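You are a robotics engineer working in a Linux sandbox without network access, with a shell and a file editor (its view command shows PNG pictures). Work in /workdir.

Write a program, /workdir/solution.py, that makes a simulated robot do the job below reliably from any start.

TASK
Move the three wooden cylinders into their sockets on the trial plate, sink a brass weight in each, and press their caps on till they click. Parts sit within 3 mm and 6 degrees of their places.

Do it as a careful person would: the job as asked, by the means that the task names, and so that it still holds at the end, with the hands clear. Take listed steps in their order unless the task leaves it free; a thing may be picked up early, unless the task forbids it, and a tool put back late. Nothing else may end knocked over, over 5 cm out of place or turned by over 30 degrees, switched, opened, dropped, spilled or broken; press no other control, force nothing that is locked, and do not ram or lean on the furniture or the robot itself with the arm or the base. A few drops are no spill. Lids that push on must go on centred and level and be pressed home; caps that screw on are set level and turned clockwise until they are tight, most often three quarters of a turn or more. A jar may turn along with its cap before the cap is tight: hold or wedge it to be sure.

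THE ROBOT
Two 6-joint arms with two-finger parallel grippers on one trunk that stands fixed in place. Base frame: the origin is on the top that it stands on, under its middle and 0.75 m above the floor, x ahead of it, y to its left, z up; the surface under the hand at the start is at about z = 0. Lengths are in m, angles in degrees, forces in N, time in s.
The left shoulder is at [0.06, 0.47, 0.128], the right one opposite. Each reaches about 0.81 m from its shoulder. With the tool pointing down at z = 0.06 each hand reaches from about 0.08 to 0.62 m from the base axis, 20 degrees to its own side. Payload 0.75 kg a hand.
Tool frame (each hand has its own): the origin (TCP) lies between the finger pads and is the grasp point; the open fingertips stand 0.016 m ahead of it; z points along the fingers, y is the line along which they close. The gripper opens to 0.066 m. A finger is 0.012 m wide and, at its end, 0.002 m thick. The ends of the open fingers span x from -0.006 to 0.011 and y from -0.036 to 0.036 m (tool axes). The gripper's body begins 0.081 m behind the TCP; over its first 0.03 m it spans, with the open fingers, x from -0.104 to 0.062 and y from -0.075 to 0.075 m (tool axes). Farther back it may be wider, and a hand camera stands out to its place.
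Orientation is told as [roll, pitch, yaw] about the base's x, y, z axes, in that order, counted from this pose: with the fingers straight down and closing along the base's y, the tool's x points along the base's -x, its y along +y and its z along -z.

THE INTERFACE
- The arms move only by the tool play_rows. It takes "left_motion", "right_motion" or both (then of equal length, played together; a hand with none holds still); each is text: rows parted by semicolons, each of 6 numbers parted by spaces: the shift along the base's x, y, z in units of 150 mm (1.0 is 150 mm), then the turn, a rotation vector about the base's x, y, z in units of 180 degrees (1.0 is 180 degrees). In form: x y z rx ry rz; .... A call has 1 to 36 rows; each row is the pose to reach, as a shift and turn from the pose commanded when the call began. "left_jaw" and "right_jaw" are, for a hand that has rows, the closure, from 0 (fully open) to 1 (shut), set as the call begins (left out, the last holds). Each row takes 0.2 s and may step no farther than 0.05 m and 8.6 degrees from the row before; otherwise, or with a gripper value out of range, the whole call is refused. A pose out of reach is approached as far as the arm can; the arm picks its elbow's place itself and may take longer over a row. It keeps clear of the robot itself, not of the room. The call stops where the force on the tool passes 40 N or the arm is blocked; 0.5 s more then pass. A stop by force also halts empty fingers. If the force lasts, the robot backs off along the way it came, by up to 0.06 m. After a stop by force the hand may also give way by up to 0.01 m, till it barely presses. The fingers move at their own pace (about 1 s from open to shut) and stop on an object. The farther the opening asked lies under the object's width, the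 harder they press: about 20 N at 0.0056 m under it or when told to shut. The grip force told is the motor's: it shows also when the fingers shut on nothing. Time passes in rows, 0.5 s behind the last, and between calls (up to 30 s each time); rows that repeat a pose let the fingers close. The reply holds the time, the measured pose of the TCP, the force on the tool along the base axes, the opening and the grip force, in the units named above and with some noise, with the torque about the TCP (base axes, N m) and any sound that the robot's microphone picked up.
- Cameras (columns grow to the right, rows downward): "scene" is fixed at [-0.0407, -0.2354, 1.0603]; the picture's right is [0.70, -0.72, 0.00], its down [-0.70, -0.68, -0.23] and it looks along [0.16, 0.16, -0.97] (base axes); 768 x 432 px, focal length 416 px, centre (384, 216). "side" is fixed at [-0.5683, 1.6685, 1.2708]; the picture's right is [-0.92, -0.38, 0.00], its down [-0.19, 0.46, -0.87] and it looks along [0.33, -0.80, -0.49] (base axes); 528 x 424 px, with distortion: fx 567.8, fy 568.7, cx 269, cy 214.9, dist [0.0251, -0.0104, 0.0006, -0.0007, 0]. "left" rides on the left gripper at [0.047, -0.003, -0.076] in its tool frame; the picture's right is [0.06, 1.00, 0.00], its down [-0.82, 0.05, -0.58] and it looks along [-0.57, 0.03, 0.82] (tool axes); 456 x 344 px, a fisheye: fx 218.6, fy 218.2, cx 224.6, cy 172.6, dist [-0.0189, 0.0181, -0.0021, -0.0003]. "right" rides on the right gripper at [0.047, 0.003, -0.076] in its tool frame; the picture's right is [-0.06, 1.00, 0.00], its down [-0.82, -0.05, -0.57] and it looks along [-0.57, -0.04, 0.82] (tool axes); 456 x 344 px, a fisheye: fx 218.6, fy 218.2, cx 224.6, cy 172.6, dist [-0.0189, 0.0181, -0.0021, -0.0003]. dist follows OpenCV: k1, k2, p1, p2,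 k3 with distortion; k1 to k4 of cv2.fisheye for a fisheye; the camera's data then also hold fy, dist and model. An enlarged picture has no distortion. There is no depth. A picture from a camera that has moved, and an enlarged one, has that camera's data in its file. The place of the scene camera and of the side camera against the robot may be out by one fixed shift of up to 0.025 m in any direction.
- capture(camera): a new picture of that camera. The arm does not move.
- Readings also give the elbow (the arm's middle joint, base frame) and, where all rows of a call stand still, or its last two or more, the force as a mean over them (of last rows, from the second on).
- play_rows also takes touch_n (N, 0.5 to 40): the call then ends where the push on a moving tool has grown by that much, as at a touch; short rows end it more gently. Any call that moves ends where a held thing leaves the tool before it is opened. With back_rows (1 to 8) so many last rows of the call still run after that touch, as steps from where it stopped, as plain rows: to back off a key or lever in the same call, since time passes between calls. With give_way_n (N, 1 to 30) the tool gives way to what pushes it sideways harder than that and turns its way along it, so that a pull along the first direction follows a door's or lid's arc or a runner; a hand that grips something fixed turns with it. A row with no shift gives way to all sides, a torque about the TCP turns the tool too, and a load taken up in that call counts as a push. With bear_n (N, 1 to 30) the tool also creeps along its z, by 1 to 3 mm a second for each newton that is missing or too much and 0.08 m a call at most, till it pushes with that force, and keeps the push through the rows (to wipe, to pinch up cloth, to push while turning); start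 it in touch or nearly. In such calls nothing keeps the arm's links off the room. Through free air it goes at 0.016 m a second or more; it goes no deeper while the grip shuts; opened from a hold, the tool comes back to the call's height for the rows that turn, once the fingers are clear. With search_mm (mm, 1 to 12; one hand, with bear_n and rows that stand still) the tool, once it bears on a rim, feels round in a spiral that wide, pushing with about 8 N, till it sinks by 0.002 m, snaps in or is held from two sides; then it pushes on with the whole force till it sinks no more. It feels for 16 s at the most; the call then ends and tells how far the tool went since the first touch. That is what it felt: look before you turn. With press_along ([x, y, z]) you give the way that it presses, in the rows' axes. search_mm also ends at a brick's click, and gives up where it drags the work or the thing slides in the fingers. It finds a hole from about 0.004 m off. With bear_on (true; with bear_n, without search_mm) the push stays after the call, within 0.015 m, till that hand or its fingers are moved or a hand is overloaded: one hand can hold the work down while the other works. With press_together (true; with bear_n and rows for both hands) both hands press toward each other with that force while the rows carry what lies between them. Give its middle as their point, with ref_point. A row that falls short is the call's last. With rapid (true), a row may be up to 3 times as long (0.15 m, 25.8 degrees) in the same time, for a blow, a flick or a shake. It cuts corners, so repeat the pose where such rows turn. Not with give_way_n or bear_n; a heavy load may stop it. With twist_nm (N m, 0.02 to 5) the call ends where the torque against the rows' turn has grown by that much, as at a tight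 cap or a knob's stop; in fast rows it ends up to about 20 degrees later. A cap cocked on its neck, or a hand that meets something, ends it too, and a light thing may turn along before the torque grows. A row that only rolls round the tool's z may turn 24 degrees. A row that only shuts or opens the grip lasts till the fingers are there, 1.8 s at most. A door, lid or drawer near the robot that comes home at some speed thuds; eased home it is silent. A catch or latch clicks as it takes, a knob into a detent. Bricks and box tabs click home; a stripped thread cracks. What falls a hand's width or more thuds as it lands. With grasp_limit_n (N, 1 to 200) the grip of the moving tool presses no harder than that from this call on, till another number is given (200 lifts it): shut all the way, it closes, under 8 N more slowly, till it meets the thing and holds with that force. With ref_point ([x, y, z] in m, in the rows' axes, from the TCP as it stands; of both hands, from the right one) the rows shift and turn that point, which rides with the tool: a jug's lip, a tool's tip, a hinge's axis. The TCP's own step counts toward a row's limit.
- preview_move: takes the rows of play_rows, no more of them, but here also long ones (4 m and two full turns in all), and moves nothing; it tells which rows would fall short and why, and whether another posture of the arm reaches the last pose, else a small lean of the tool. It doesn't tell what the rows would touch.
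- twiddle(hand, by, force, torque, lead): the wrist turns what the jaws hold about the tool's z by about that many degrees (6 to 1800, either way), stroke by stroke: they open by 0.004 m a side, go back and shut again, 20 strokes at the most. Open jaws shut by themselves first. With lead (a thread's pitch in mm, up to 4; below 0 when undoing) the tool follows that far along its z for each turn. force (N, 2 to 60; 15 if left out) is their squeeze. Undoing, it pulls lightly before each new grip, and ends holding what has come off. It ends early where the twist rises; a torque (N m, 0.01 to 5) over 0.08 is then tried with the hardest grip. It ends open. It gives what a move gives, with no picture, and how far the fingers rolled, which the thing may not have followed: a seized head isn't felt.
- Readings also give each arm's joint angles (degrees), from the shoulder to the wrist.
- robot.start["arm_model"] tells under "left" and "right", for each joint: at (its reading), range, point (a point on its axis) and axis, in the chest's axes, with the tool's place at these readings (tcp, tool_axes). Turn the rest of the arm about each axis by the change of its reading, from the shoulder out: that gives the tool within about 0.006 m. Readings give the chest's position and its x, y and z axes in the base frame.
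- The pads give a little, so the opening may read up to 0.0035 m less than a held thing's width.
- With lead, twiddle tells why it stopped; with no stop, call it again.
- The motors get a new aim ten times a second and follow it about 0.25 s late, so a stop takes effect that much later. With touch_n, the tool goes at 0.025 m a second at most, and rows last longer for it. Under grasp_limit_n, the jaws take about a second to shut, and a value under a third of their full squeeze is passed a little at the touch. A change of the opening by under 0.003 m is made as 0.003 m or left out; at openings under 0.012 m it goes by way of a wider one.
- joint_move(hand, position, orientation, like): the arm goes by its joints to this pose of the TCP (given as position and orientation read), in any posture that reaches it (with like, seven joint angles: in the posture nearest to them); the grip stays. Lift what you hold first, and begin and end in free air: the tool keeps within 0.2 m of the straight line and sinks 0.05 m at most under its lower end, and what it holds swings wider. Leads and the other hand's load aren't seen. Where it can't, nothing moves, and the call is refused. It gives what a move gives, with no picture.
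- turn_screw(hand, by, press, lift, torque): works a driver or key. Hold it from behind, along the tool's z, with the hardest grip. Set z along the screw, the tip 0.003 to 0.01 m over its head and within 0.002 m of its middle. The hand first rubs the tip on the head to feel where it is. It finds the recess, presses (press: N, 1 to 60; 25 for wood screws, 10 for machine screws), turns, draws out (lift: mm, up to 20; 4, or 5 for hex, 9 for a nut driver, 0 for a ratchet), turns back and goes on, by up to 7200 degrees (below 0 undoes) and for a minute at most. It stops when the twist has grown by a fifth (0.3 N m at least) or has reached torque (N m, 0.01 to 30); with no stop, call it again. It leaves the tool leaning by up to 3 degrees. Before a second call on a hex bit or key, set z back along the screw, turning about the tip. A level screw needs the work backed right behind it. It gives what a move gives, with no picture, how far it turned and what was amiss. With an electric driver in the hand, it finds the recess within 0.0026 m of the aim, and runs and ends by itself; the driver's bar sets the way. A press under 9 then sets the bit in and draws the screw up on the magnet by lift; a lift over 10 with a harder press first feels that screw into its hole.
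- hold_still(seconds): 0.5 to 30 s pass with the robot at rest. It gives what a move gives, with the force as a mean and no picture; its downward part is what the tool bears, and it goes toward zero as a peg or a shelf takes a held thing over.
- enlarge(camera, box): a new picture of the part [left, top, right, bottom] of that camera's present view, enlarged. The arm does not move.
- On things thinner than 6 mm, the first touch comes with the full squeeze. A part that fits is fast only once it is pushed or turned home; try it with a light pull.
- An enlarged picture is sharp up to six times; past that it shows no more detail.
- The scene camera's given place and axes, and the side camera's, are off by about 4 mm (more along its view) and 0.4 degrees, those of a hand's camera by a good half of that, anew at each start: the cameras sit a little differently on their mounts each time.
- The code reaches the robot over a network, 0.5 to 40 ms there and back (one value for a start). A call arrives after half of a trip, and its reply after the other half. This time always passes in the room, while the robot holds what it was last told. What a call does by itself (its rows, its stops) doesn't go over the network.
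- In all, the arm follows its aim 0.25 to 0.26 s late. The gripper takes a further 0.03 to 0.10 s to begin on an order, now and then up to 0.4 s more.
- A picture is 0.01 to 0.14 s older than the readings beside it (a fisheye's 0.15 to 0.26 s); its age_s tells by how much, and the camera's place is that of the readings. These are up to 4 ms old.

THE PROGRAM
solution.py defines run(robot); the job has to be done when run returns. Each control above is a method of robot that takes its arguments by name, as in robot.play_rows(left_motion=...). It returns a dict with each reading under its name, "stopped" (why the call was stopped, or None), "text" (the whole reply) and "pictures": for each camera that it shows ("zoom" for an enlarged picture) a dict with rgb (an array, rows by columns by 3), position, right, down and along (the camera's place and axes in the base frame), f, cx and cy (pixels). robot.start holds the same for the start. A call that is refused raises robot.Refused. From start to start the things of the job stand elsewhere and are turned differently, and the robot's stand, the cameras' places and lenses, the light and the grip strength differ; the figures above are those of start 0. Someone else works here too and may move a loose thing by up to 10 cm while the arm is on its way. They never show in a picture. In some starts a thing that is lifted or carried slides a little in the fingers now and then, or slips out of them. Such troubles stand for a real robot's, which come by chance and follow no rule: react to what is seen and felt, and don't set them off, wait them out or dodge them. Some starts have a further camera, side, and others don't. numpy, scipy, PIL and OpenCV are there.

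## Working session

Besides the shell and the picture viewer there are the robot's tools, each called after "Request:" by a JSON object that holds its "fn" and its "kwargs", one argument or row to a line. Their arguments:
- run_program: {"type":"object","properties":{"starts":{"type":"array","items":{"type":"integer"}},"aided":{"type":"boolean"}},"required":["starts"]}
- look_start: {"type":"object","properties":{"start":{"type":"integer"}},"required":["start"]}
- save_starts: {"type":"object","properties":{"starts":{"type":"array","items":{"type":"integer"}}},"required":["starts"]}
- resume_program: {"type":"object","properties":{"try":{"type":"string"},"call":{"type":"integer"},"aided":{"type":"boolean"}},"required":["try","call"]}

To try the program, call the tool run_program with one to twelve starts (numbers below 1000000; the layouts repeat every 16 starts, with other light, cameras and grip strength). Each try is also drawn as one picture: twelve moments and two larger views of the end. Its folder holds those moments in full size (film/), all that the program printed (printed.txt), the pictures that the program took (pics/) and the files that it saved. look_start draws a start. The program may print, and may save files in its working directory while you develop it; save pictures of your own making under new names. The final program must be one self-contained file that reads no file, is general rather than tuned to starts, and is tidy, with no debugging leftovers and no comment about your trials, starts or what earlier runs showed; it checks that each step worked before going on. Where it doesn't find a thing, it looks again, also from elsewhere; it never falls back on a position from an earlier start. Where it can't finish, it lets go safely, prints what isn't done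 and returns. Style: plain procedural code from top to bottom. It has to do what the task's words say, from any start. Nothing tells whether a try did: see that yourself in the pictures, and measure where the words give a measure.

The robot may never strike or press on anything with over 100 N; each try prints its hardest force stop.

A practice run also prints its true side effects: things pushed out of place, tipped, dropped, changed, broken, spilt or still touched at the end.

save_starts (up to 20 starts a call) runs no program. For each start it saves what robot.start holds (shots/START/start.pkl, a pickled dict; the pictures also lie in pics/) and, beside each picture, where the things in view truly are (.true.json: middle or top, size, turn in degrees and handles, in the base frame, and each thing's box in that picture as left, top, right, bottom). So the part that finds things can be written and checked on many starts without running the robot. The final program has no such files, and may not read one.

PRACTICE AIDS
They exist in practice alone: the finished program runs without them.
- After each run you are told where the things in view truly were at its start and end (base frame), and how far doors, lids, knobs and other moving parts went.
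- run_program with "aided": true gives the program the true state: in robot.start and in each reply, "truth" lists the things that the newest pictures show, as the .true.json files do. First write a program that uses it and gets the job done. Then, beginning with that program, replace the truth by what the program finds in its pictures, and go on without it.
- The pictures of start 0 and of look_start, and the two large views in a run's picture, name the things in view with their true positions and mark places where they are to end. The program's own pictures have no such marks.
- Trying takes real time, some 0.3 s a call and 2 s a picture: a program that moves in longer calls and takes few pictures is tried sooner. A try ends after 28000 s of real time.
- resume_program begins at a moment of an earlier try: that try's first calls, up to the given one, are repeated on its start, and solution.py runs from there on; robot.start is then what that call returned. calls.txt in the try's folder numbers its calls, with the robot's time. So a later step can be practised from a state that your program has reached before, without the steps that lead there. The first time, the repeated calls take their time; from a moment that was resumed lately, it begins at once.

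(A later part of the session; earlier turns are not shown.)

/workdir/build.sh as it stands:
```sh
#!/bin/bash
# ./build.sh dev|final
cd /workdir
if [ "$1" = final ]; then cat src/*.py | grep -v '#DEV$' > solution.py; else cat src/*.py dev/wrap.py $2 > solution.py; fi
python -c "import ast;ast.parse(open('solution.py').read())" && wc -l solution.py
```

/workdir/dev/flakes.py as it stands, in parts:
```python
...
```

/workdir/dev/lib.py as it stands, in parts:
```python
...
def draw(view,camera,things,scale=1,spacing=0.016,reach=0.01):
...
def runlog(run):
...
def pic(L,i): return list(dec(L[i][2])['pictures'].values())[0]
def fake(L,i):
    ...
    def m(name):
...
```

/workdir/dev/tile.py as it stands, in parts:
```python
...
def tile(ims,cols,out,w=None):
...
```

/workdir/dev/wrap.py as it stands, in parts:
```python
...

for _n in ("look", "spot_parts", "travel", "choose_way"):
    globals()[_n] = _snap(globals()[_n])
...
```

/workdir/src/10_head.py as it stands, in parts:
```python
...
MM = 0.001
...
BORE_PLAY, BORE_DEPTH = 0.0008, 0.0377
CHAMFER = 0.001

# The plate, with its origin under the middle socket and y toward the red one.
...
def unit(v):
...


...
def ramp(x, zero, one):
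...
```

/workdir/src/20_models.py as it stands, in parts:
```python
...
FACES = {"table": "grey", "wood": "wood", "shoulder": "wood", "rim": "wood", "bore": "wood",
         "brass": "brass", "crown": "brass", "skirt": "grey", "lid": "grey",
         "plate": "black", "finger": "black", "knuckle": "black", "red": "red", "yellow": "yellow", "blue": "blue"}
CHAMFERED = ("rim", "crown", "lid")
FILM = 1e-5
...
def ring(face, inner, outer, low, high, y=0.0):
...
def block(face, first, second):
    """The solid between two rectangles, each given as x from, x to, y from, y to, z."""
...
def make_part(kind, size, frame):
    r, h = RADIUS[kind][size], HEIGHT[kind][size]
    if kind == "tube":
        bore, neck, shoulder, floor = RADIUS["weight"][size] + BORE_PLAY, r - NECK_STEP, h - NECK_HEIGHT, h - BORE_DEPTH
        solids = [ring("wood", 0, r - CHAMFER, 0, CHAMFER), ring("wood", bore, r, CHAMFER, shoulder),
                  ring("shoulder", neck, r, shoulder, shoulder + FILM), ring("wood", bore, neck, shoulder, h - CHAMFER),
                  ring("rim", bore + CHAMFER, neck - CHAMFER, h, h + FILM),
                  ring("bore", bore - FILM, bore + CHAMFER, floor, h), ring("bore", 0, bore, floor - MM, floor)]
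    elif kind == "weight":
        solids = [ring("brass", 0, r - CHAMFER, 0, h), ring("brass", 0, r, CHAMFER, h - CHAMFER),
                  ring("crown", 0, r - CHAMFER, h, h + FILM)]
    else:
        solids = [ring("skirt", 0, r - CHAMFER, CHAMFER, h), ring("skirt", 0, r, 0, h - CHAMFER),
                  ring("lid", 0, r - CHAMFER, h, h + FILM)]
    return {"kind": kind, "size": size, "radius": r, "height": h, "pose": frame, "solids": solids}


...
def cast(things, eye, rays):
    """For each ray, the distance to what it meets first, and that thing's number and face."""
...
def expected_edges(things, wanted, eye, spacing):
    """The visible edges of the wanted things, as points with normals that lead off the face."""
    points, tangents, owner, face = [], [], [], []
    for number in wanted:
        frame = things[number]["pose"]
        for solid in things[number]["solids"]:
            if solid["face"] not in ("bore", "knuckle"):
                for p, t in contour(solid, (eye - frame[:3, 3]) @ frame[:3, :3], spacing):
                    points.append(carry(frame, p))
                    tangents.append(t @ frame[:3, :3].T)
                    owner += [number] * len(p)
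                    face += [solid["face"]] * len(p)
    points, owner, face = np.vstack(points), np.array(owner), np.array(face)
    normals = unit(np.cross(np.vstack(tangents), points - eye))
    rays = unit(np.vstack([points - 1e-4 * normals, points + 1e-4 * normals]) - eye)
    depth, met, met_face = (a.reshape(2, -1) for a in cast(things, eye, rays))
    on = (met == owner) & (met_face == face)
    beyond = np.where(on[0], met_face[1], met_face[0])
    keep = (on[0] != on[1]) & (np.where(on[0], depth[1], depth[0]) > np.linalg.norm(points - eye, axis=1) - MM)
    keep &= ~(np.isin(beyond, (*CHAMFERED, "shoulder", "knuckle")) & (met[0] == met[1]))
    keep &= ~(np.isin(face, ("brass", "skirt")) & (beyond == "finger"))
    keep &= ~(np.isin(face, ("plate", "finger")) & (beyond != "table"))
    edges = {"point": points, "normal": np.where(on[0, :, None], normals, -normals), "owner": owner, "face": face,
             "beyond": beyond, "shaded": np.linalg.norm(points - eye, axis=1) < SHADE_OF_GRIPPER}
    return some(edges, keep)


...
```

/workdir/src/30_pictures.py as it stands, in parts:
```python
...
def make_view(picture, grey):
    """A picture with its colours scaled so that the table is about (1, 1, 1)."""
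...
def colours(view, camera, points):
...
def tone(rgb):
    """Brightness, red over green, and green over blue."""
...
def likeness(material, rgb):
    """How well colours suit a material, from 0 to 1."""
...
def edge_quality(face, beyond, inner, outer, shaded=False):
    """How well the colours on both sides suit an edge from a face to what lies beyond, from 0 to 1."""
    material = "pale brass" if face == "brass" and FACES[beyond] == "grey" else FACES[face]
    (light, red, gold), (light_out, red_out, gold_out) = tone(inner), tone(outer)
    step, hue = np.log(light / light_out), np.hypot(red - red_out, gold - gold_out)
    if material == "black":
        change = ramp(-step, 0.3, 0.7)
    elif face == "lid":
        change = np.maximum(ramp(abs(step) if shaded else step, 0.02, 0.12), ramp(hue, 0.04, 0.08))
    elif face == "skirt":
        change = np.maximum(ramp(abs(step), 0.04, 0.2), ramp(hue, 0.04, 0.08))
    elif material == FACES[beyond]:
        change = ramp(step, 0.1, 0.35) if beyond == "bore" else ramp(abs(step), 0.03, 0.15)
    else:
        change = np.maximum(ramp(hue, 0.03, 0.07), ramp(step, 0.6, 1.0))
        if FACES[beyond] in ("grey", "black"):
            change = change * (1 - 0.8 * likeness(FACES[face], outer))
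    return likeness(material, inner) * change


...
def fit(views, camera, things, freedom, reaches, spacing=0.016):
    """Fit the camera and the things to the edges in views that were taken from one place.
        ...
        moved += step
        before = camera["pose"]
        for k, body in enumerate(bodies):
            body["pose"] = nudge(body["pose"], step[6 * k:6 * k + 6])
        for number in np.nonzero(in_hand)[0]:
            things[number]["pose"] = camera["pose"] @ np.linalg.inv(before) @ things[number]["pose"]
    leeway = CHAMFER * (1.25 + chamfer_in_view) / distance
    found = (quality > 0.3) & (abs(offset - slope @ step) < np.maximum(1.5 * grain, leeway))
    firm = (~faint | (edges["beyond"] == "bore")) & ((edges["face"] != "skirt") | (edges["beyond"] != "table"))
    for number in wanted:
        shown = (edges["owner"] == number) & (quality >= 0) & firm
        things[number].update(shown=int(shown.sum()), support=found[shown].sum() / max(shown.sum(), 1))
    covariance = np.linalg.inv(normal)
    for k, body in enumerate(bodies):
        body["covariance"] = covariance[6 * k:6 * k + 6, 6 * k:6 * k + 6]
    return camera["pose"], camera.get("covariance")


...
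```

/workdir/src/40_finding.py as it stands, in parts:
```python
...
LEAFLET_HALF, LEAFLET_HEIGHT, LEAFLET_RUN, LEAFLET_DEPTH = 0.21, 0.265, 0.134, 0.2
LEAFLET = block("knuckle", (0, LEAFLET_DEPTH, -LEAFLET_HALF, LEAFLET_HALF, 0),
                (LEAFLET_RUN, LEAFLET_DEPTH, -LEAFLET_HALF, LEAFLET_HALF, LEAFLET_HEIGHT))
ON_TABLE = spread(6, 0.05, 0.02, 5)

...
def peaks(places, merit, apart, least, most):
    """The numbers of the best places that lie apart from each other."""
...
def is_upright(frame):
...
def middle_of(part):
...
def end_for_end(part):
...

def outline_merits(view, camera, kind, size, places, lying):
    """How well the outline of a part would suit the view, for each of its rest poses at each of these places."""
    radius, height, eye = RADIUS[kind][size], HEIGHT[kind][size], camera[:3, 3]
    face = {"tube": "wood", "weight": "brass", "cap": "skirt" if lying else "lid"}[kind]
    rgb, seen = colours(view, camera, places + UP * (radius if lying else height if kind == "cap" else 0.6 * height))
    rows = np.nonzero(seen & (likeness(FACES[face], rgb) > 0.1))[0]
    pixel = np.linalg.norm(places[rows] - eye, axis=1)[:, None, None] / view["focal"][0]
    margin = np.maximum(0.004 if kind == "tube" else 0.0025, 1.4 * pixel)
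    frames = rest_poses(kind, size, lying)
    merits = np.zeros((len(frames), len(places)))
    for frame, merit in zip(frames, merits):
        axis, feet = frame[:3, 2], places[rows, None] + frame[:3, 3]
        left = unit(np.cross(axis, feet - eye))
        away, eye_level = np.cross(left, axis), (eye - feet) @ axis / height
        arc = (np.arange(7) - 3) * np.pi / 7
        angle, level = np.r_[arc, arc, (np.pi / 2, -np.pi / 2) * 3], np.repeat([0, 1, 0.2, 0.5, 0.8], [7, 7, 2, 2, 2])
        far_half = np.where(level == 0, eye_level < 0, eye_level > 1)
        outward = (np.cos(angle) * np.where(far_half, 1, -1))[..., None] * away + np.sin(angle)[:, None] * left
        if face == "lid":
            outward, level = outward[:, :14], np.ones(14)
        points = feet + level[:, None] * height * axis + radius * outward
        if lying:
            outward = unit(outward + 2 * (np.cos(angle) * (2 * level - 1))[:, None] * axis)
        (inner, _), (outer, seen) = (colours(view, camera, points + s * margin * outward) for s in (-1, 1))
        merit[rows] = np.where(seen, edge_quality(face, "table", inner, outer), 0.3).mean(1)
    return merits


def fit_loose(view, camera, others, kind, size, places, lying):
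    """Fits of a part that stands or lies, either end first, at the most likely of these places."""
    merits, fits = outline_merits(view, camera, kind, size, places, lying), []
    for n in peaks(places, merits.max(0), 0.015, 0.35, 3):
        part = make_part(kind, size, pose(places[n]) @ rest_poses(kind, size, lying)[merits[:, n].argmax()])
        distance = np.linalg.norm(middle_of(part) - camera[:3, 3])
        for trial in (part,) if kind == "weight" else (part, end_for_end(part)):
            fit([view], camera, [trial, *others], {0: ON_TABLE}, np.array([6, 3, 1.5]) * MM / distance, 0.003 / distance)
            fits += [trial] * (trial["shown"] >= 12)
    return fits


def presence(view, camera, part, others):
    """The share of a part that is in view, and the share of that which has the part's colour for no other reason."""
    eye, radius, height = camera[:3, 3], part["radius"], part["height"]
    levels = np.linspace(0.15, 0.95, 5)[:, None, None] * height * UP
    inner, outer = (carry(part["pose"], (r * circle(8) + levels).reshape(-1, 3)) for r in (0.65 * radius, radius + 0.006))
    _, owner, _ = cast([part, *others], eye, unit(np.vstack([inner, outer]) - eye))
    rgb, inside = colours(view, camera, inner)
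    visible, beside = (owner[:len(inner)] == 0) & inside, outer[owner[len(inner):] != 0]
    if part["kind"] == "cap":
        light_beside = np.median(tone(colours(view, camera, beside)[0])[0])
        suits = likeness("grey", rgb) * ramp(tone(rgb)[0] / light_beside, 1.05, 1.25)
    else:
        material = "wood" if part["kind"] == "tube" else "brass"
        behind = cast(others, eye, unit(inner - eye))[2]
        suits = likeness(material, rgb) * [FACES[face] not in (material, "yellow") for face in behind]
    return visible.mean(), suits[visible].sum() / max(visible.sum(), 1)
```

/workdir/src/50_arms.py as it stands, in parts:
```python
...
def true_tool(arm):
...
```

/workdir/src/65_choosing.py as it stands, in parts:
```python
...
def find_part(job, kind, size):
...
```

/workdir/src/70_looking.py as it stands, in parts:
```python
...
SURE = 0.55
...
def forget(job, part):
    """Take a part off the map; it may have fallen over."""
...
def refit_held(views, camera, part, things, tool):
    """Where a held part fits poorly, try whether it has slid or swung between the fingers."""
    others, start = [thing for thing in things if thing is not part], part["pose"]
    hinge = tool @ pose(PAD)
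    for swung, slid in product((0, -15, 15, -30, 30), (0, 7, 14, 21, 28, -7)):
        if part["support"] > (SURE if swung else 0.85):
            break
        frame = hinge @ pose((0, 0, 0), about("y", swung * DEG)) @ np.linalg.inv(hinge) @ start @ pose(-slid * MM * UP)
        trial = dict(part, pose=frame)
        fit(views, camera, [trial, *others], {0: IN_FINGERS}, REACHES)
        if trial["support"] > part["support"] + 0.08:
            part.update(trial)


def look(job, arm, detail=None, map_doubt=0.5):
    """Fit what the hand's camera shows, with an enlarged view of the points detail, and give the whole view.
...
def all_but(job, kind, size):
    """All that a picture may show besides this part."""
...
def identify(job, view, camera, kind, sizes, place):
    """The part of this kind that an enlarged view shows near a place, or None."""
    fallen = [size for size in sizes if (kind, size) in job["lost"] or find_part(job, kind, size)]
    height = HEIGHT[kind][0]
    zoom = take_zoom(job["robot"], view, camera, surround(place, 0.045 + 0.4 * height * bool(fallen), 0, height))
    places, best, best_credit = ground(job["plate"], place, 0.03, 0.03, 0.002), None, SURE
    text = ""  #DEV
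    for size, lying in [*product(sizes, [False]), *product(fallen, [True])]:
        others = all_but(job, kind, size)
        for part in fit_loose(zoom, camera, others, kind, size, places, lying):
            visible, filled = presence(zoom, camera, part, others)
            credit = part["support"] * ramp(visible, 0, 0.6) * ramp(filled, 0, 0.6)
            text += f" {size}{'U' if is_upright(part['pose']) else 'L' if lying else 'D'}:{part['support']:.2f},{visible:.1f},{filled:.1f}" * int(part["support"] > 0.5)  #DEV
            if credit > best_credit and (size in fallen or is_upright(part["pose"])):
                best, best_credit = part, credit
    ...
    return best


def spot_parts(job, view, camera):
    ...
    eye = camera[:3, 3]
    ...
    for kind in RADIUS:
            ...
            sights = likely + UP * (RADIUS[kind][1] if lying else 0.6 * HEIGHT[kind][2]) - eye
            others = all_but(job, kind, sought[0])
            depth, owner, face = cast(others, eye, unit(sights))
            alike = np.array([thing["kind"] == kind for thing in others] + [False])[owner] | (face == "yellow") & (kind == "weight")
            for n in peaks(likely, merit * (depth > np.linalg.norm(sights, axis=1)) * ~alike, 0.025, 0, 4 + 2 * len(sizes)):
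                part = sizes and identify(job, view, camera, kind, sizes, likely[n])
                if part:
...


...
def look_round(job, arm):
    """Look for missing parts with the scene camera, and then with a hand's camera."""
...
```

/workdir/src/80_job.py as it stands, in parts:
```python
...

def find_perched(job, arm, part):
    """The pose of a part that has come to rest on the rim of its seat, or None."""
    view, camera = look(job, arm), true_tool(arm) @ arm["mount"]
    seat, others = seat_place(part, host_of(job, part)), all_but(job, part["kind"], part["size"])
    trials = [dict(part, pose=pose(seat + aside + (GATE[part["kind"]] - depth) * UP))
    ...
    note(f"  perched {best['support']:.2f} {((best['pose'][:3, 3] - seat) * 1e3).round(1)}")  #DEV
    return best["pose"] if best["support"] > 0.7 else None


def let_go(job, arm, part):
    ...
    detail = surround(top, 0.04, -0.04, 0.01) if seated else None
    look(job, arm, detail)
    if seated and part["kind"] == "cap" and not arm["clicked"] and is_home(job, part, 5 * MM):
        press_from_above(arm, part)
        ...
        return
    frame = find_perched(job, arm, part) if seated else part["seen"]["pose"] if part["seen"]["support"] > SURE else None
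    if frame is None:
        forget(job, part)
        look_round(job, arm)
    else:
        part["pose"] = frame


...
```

View /workdir/tmp/o.png

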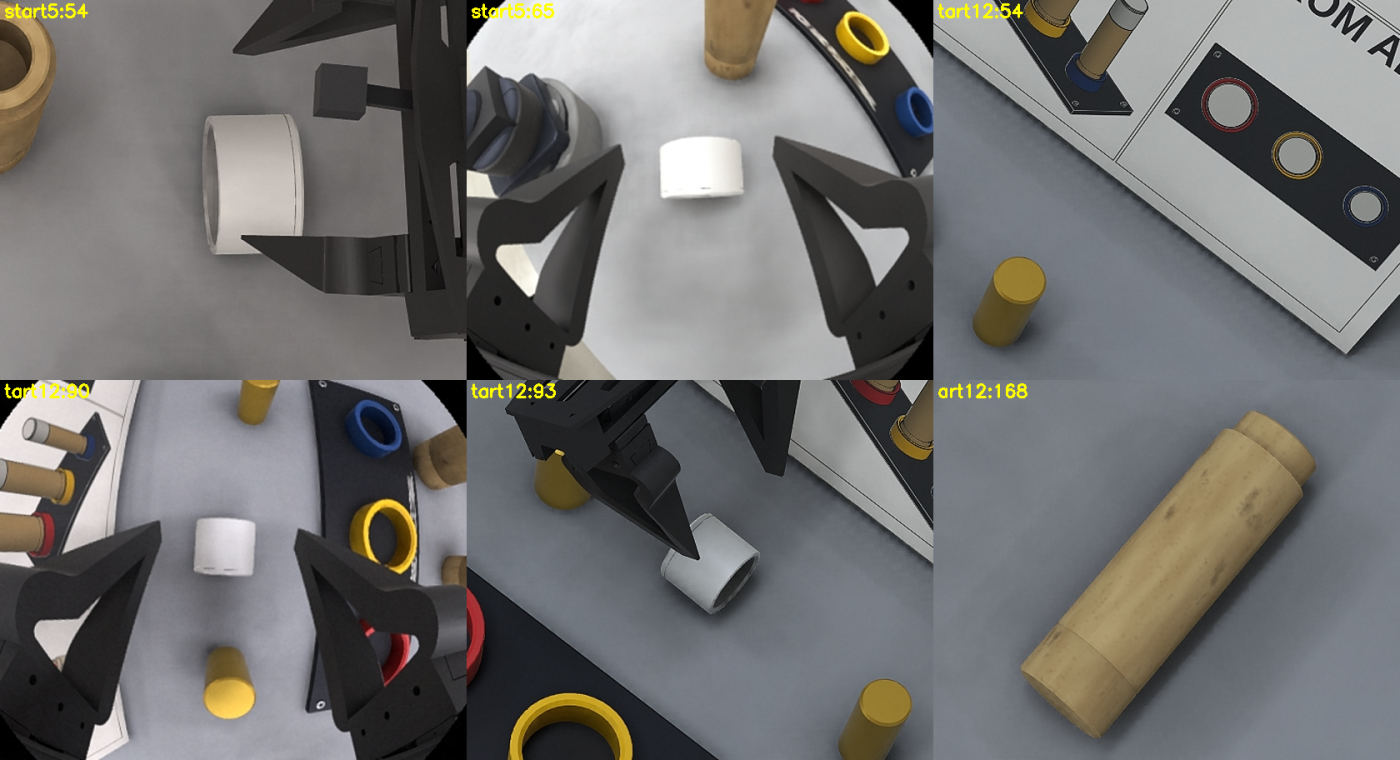

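```bash
cd /workdir && python - <<'E'
p='src/20_models.py'; s=open(p).read()
s=s.replace('''"skirt": "grey", "lid": "grey",
''','''"skirt": "grey", "lid": "grey", "hollow": "grey", "paper": "grey",
''')
s=s.replace('''        solids = [ring("skirt", 0, r - CHAMFER, CHAMFER, h), ring("skirt", 0, r, 0, h - CHAMFER),
                  ring("lid", 0, r - CHAMFER, h, h + FILM)]''','''        hollow, roof = r - CAP_WALL, h - CAP_WALL
        solids = [ring("skirt", 0, r - CHAMFER, roof, h), ring("skirt", hollow, r, 0, h - CHAMFER),
                  ring("lid", 0, r - CHAMFER, h, h + FILM), ring("lid", hollow, r, -FILM, 0),
                  ring("hollow", hollow - FILM, hollow, 0, roof), ring("hollow", 0, hollow, roof - FILM, roof)]''')
s=s.replace('''if solid["face"] not in ("bore", "knuckle"):''','''if solid["face"] not in ("bore", "hollow", "knuckle"):''')
s=s.replace('''    keep &= ~(np.isin(face, ("plate", "finger")) & (beyond != "table"))''','''    keep &= ~(np.isin(face, ("plate", "finger")) & ~np.isin(beyond, ("table", "paper")))''')
open(p,'w').write(s)
p='src/10_head.py'; s=open(p).read()
s=s.replace("CHAMFER = 0.001\n","CHAMFER, CAP_WALL = 0.001, 0.003\n",1)
open(p,'w').write(s)
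p='src/30_pictures.py'; s=open(p).read()
s=s.replace('''    elif face == "lid":
''','''    elif beyond in ("bore", "hollow"):
        change = ramp(step, 0.1, 0.35)
    elif face == "lid":
''')
s=s.replace('''ramp(step, 0.1, 0.35) if beyond == "bore" else ramp(abs(step), 0.03, 0.15)''','''ramp(abs(step), 0.03, 0.15)''')
s=s.replace('''    firm = (~faint | (edges["beyond"] == "bore")) & ((edges["face"] != "skirt") | (edges["beyond"] != "table"))
''','''    like_table = (edges["face"] == "skirt") & (edges["beyond"] == "table") & (abs(axes[:, 2]) > 0.5)
    firm = (~faint | (edges["beyond"] == "bore")) & ~like_table
''')
open(p,'w').write(s)
p='src/40_finding.py'; s=open(p).read()
s=s.replace('LEAFLET = block("knuckle"','LEAFLET = block("paper"')
s=s.replace('''        for trial in (part,) if kind == "weight" else (part, end_for_end(part)):
            fit([view], camera, [trial, *others], {0: ON_TABLE}, np.array([6, 3, 1.5]) * MM / distance, 0.003 / distance)
            fits += [trial] * (trial["shown"] >= 12)
    return fits
''','''        trials = [part, end_for_end(part)] if fallen and kind != "weight" else [part]
        for trial in trials:
            fit([view], camera, [trial, *others], {0: ON_TABLE}, np.array([6, 3, 1.5]) * MM / distance, 0.003 / distance)
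        fits.append(max(trials, key=lambda trial: trial["shown"] * (trial["support"] - 0.5)))
    return [part for part in fits if part["shown"] >= 20]
''').replace('def fit_loose(view, camera, others, kind, size, places, lying):','def fit_loose(view, camera, others, kind, size, places, lying, fallen):').replace("Fits of a part that stands or lies, either end first, at the most likely of these places.","Fits of a part that stands or lies at the most likely of these places; one that has fallen may be turned over.")
i=s.index('    visible, beside = (owner')
s=s[:i]+'''    behind = cast(others, eye, unit(inner - eye))[2]
    visible = (owner[:len(inner)] == 0) & inside & ~np.isin(behind, LOOK_ALIKES[part["kind"]])
    if part["kind"] == "cap":
        light_beside = np.median(tone(colours(view, camera, outer[owner[len(inner):] != 0])[0])[0])
        suits = likeness("grey", rgb) * ramp(tone(rgb)[0] / light_beside, 1.05, 1.25)
    else:
        suits = likeness("wood" if part["kind"] == "tube" else "brass", rgb)
    return visible.mean(), suits[visible].sum() / max(visible.sum(), 1)


'''
s=s.replace('"""The share of a part that is in view, and the share of that which has the part\'s colour for no other reason."""','"""The share of a part that is in view with nothing alike behind it, and the share of that which has its colour."""')
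s=s.replace('ON_TABLE =','''LOOK_ALIKES = {"tube": ("wood", "shoulder", "rim", "bore"), "weight": ("brass", "crown", "yellow"),
               "cap": ("skirt", "lid", "hollow", "paper")}
ON_TABLE =''',1)
open(p,'w').write(s)
p='src/70_looking.py'; s=open(p).read()
s=s.replace("kind, size, places, lying):\n            visible","kind, size, places, lying, size in fallen):\n            visible")
s=s.replace(''' and (size in fallen or is_upright(part["pose"])):''',':')
s=s.replace('''            others = all_but(job, kind, sought[0])
            depth, owner, face = cast(others, eye, unit(sights))
            alike = np.array([thing["kind"] == kind for thing in others] + [False])[owner] | (face == "yellow") & (kind == "weight")
            for n in peaks(likely, merit * (depth > np.linalg.norm(sights, axis=1)) * ~alike, 0.025, 0, 4 + 2 * len(sizes)):
''','''            depth, _, face = cast(all_but(job, kind, sought[0]), eye, unit(sights))
            merit *= (depth > np.linalg.norm(sights, axis=1)) & ~np.isin(face, LOOK_ALIKES[kind])
            for n in peaks(likely, merit, 0.025, 0, 4 + 2 * len(sizes)):
''')
s=s.replace('''        if part["support"] > (SURE if swung else 0.85):''','''        if part["support"] > (SURE if swung else 0.85) or part["shown"] < 20:''')
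s=s.replace('''        if trial["support"] > part["support"] + 0.08:''','''        if trial["support"] > part["support"] + 0.08 and trial["shown"] >= 20:''')
open(p,'w').write(s)
p='src/80_job.py'; s=open(p).read()
s=s.replace('''    look(job, arm, detail)
    if seated and part["kind"] == "cap"''','''    view = look(job, arm, detail)
    if seated and part["kind"] == "cap"''')
s=s.replace('''    frame = find_perched(job, arm, part) if seated else part["seen"]["pose"] if part["seen"]["support"] > SURE else None
    if frame is None:
        forget(job, part)
        look_round(job, arm)
    else:
        part["pose"] = frame
''','''    camera = true_tool(arm) @ arm["mount"]
    if seated:
        found = find_perched(job, view, camera, part)
    elif (part["kind"], part["size"]) in job["lost"] or part["seen"]["support"] < 0.7:
        found = identify(job, view, camera, part["kind"], [part["size"]], middle_of(part) * [1, 1, 0])
    else:
        found = part["seen"]
    if found:
        part["pose"] = found["pose"]
    else:
        forget(job, part)
        look_round(job, arm)
''')
s=s.replace('''def find_perched(job, arm, part):
    """The pose of a part that has come to rest on the rim of its seat, or None."""
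    view, camera = look(job, arm), true_tool(arm) @ arm["mount"]
''','''def find_perched(job, view, camera, part):
    """The fit of a part that has come to rest on the rim of its seat, or None."""
''').replace('''    return best["pose"] if best["support"] > 0.7 else None''','''    return best if best["support"] > 0.7 else None''')
open(p,'w').write(s)
E
grep -n "CHAMFER" src/10_head.py; cd dev; cat > t28.py <<'E'
# t28.py run idx... : rerun identify on logged zooms
from lib import *
import lib,re
L,S=runlog(sys.argv[1]);N={int(m[1]):m for m in (re.match(r'\[(\d+) .*\] spot (\w+) \[(.*?)\] (\w+)',l) for l in open(f'/workdir/runs/{sys.argv[1]}/notes.txt')) if m};ims=[]
for i in map(int,sys.argv[2:]):
    job,a,k=[s for s in S if s[0] in('spot_parts','identify') and s[1]<=i][-1][2];view,camera=a[:2];job['robot']=fake(L,i);kind=N[i][2]
    sizes=[s for s in range(3) if (kind,s) in job['lost'] or not find_part(job,kind,s)] or [0,1,2]
    p=identify(job,view,camera,kind,sizes,np.array([*map(float,N[i][3].split()),0]))
    z=make_view(pic(L,i),view['grey']); ims.append(draw(z,camera,[p],1,0.003/np.linalg.norm(camera[:3,3]-middle_of(p)),.0015) if p else pic(L,i)['rgb'][:,:,::-1])
tile(ims,2,'/workdir/tmp/o.png',1200)
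E
export OMP_NUM_THREADS=1; python t28.py 014_start5 54 71;  python t28.py 014_start12 54 92 93; python replay2.py 1 012_start3 012_start1 2>&1 | head -4; python relook.py 014_start5 65 35;  python relook.py 014_start12 90; sed -i 's/"look", "spot_parts"/"look", "identify", "spot_parts"/' wrap.py
```

```text
29:CHAMFER, CAP_WALL = 0.001, 0.003
33:SOCKET_PITCH, SOCKET_PLAY, SOCKET_WALL, SOCKET_TOP, SOCKET_CHAMFER = 0.095, 0.001, 0.0054, 0.0278, 0.0015
spot cap [ 0.1  -0.09] scene 0.77 0L:0.77,1.0,1.0
spot cap [ 0.1  -0.09] scene 0.80 0L:0.80,1.0,1.0
spot cap [ 0.52 -0.14] scene 0.00 0L:0.51,0.0,0.0
spot cap [ 0.07 -0.1 ] scene 0.79 0L:0.79,1.0,0.9
spot cap [ 0.44 -0.01] scene 0.81 2U:0.55,0.9,0.9 2L:0.81,0.9,0.9
tube 15 mean [-0.61  0.04  0.24] std [0.39 0.62 0.37] p50/90/max [0.78 1.15 2.34]
weight 14 mean [ 0.37 -0.41 -0.18] std [0.64 0.79 0.37] p50/90/max [0.7  1.95 2.5 ]
cap 35 mean [-0.08  0.33 -0.27] std [0.41 0.48 0.56] p50/90/max [0.62 1.13 1.38]
012_start3 446 weight 1 [-0.   -2.5  -0.18] 0.94 0.77
   look 0 d [ 0.7 -0.1 -0.8] [-0.1  0.  -0.2] p:0.89/152 t1:1.00/50 c0:0.99/96
   look 0 d [-0.2  0.6 -0.6] [ 0.1  0.1 -0.2] p:0.54/98 t1:1.00/4 w1:0.84/19 w2:0.90/50 c0:0.58/92
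   look 0 d [ 0.5 -0.3  0.8] [-0.2 -0.  -0. ] p:0.90/224 t0:1.00/33 t2:1.00/11 w1:1.00/27 w0:0.98/93 c2:1.00/74 c0:0.33/72
```

```bash
cd /workdir && ./build.sh dev && python dev/flakes.py | grep -v "unused local"; wc -l src/*.py
```

```text
1790 solution.py
unused set()
   98 src/10_head.py
  165 src/20_models.py
  230 src/30_pictures.py
  167 src/40_finding.py
  188 src/50_arms.py
  145 src/60_planning.py
  135 src/65_choosing.py
  284 src/70_looking.py
  303 src/80_job.py
 1715 total
```

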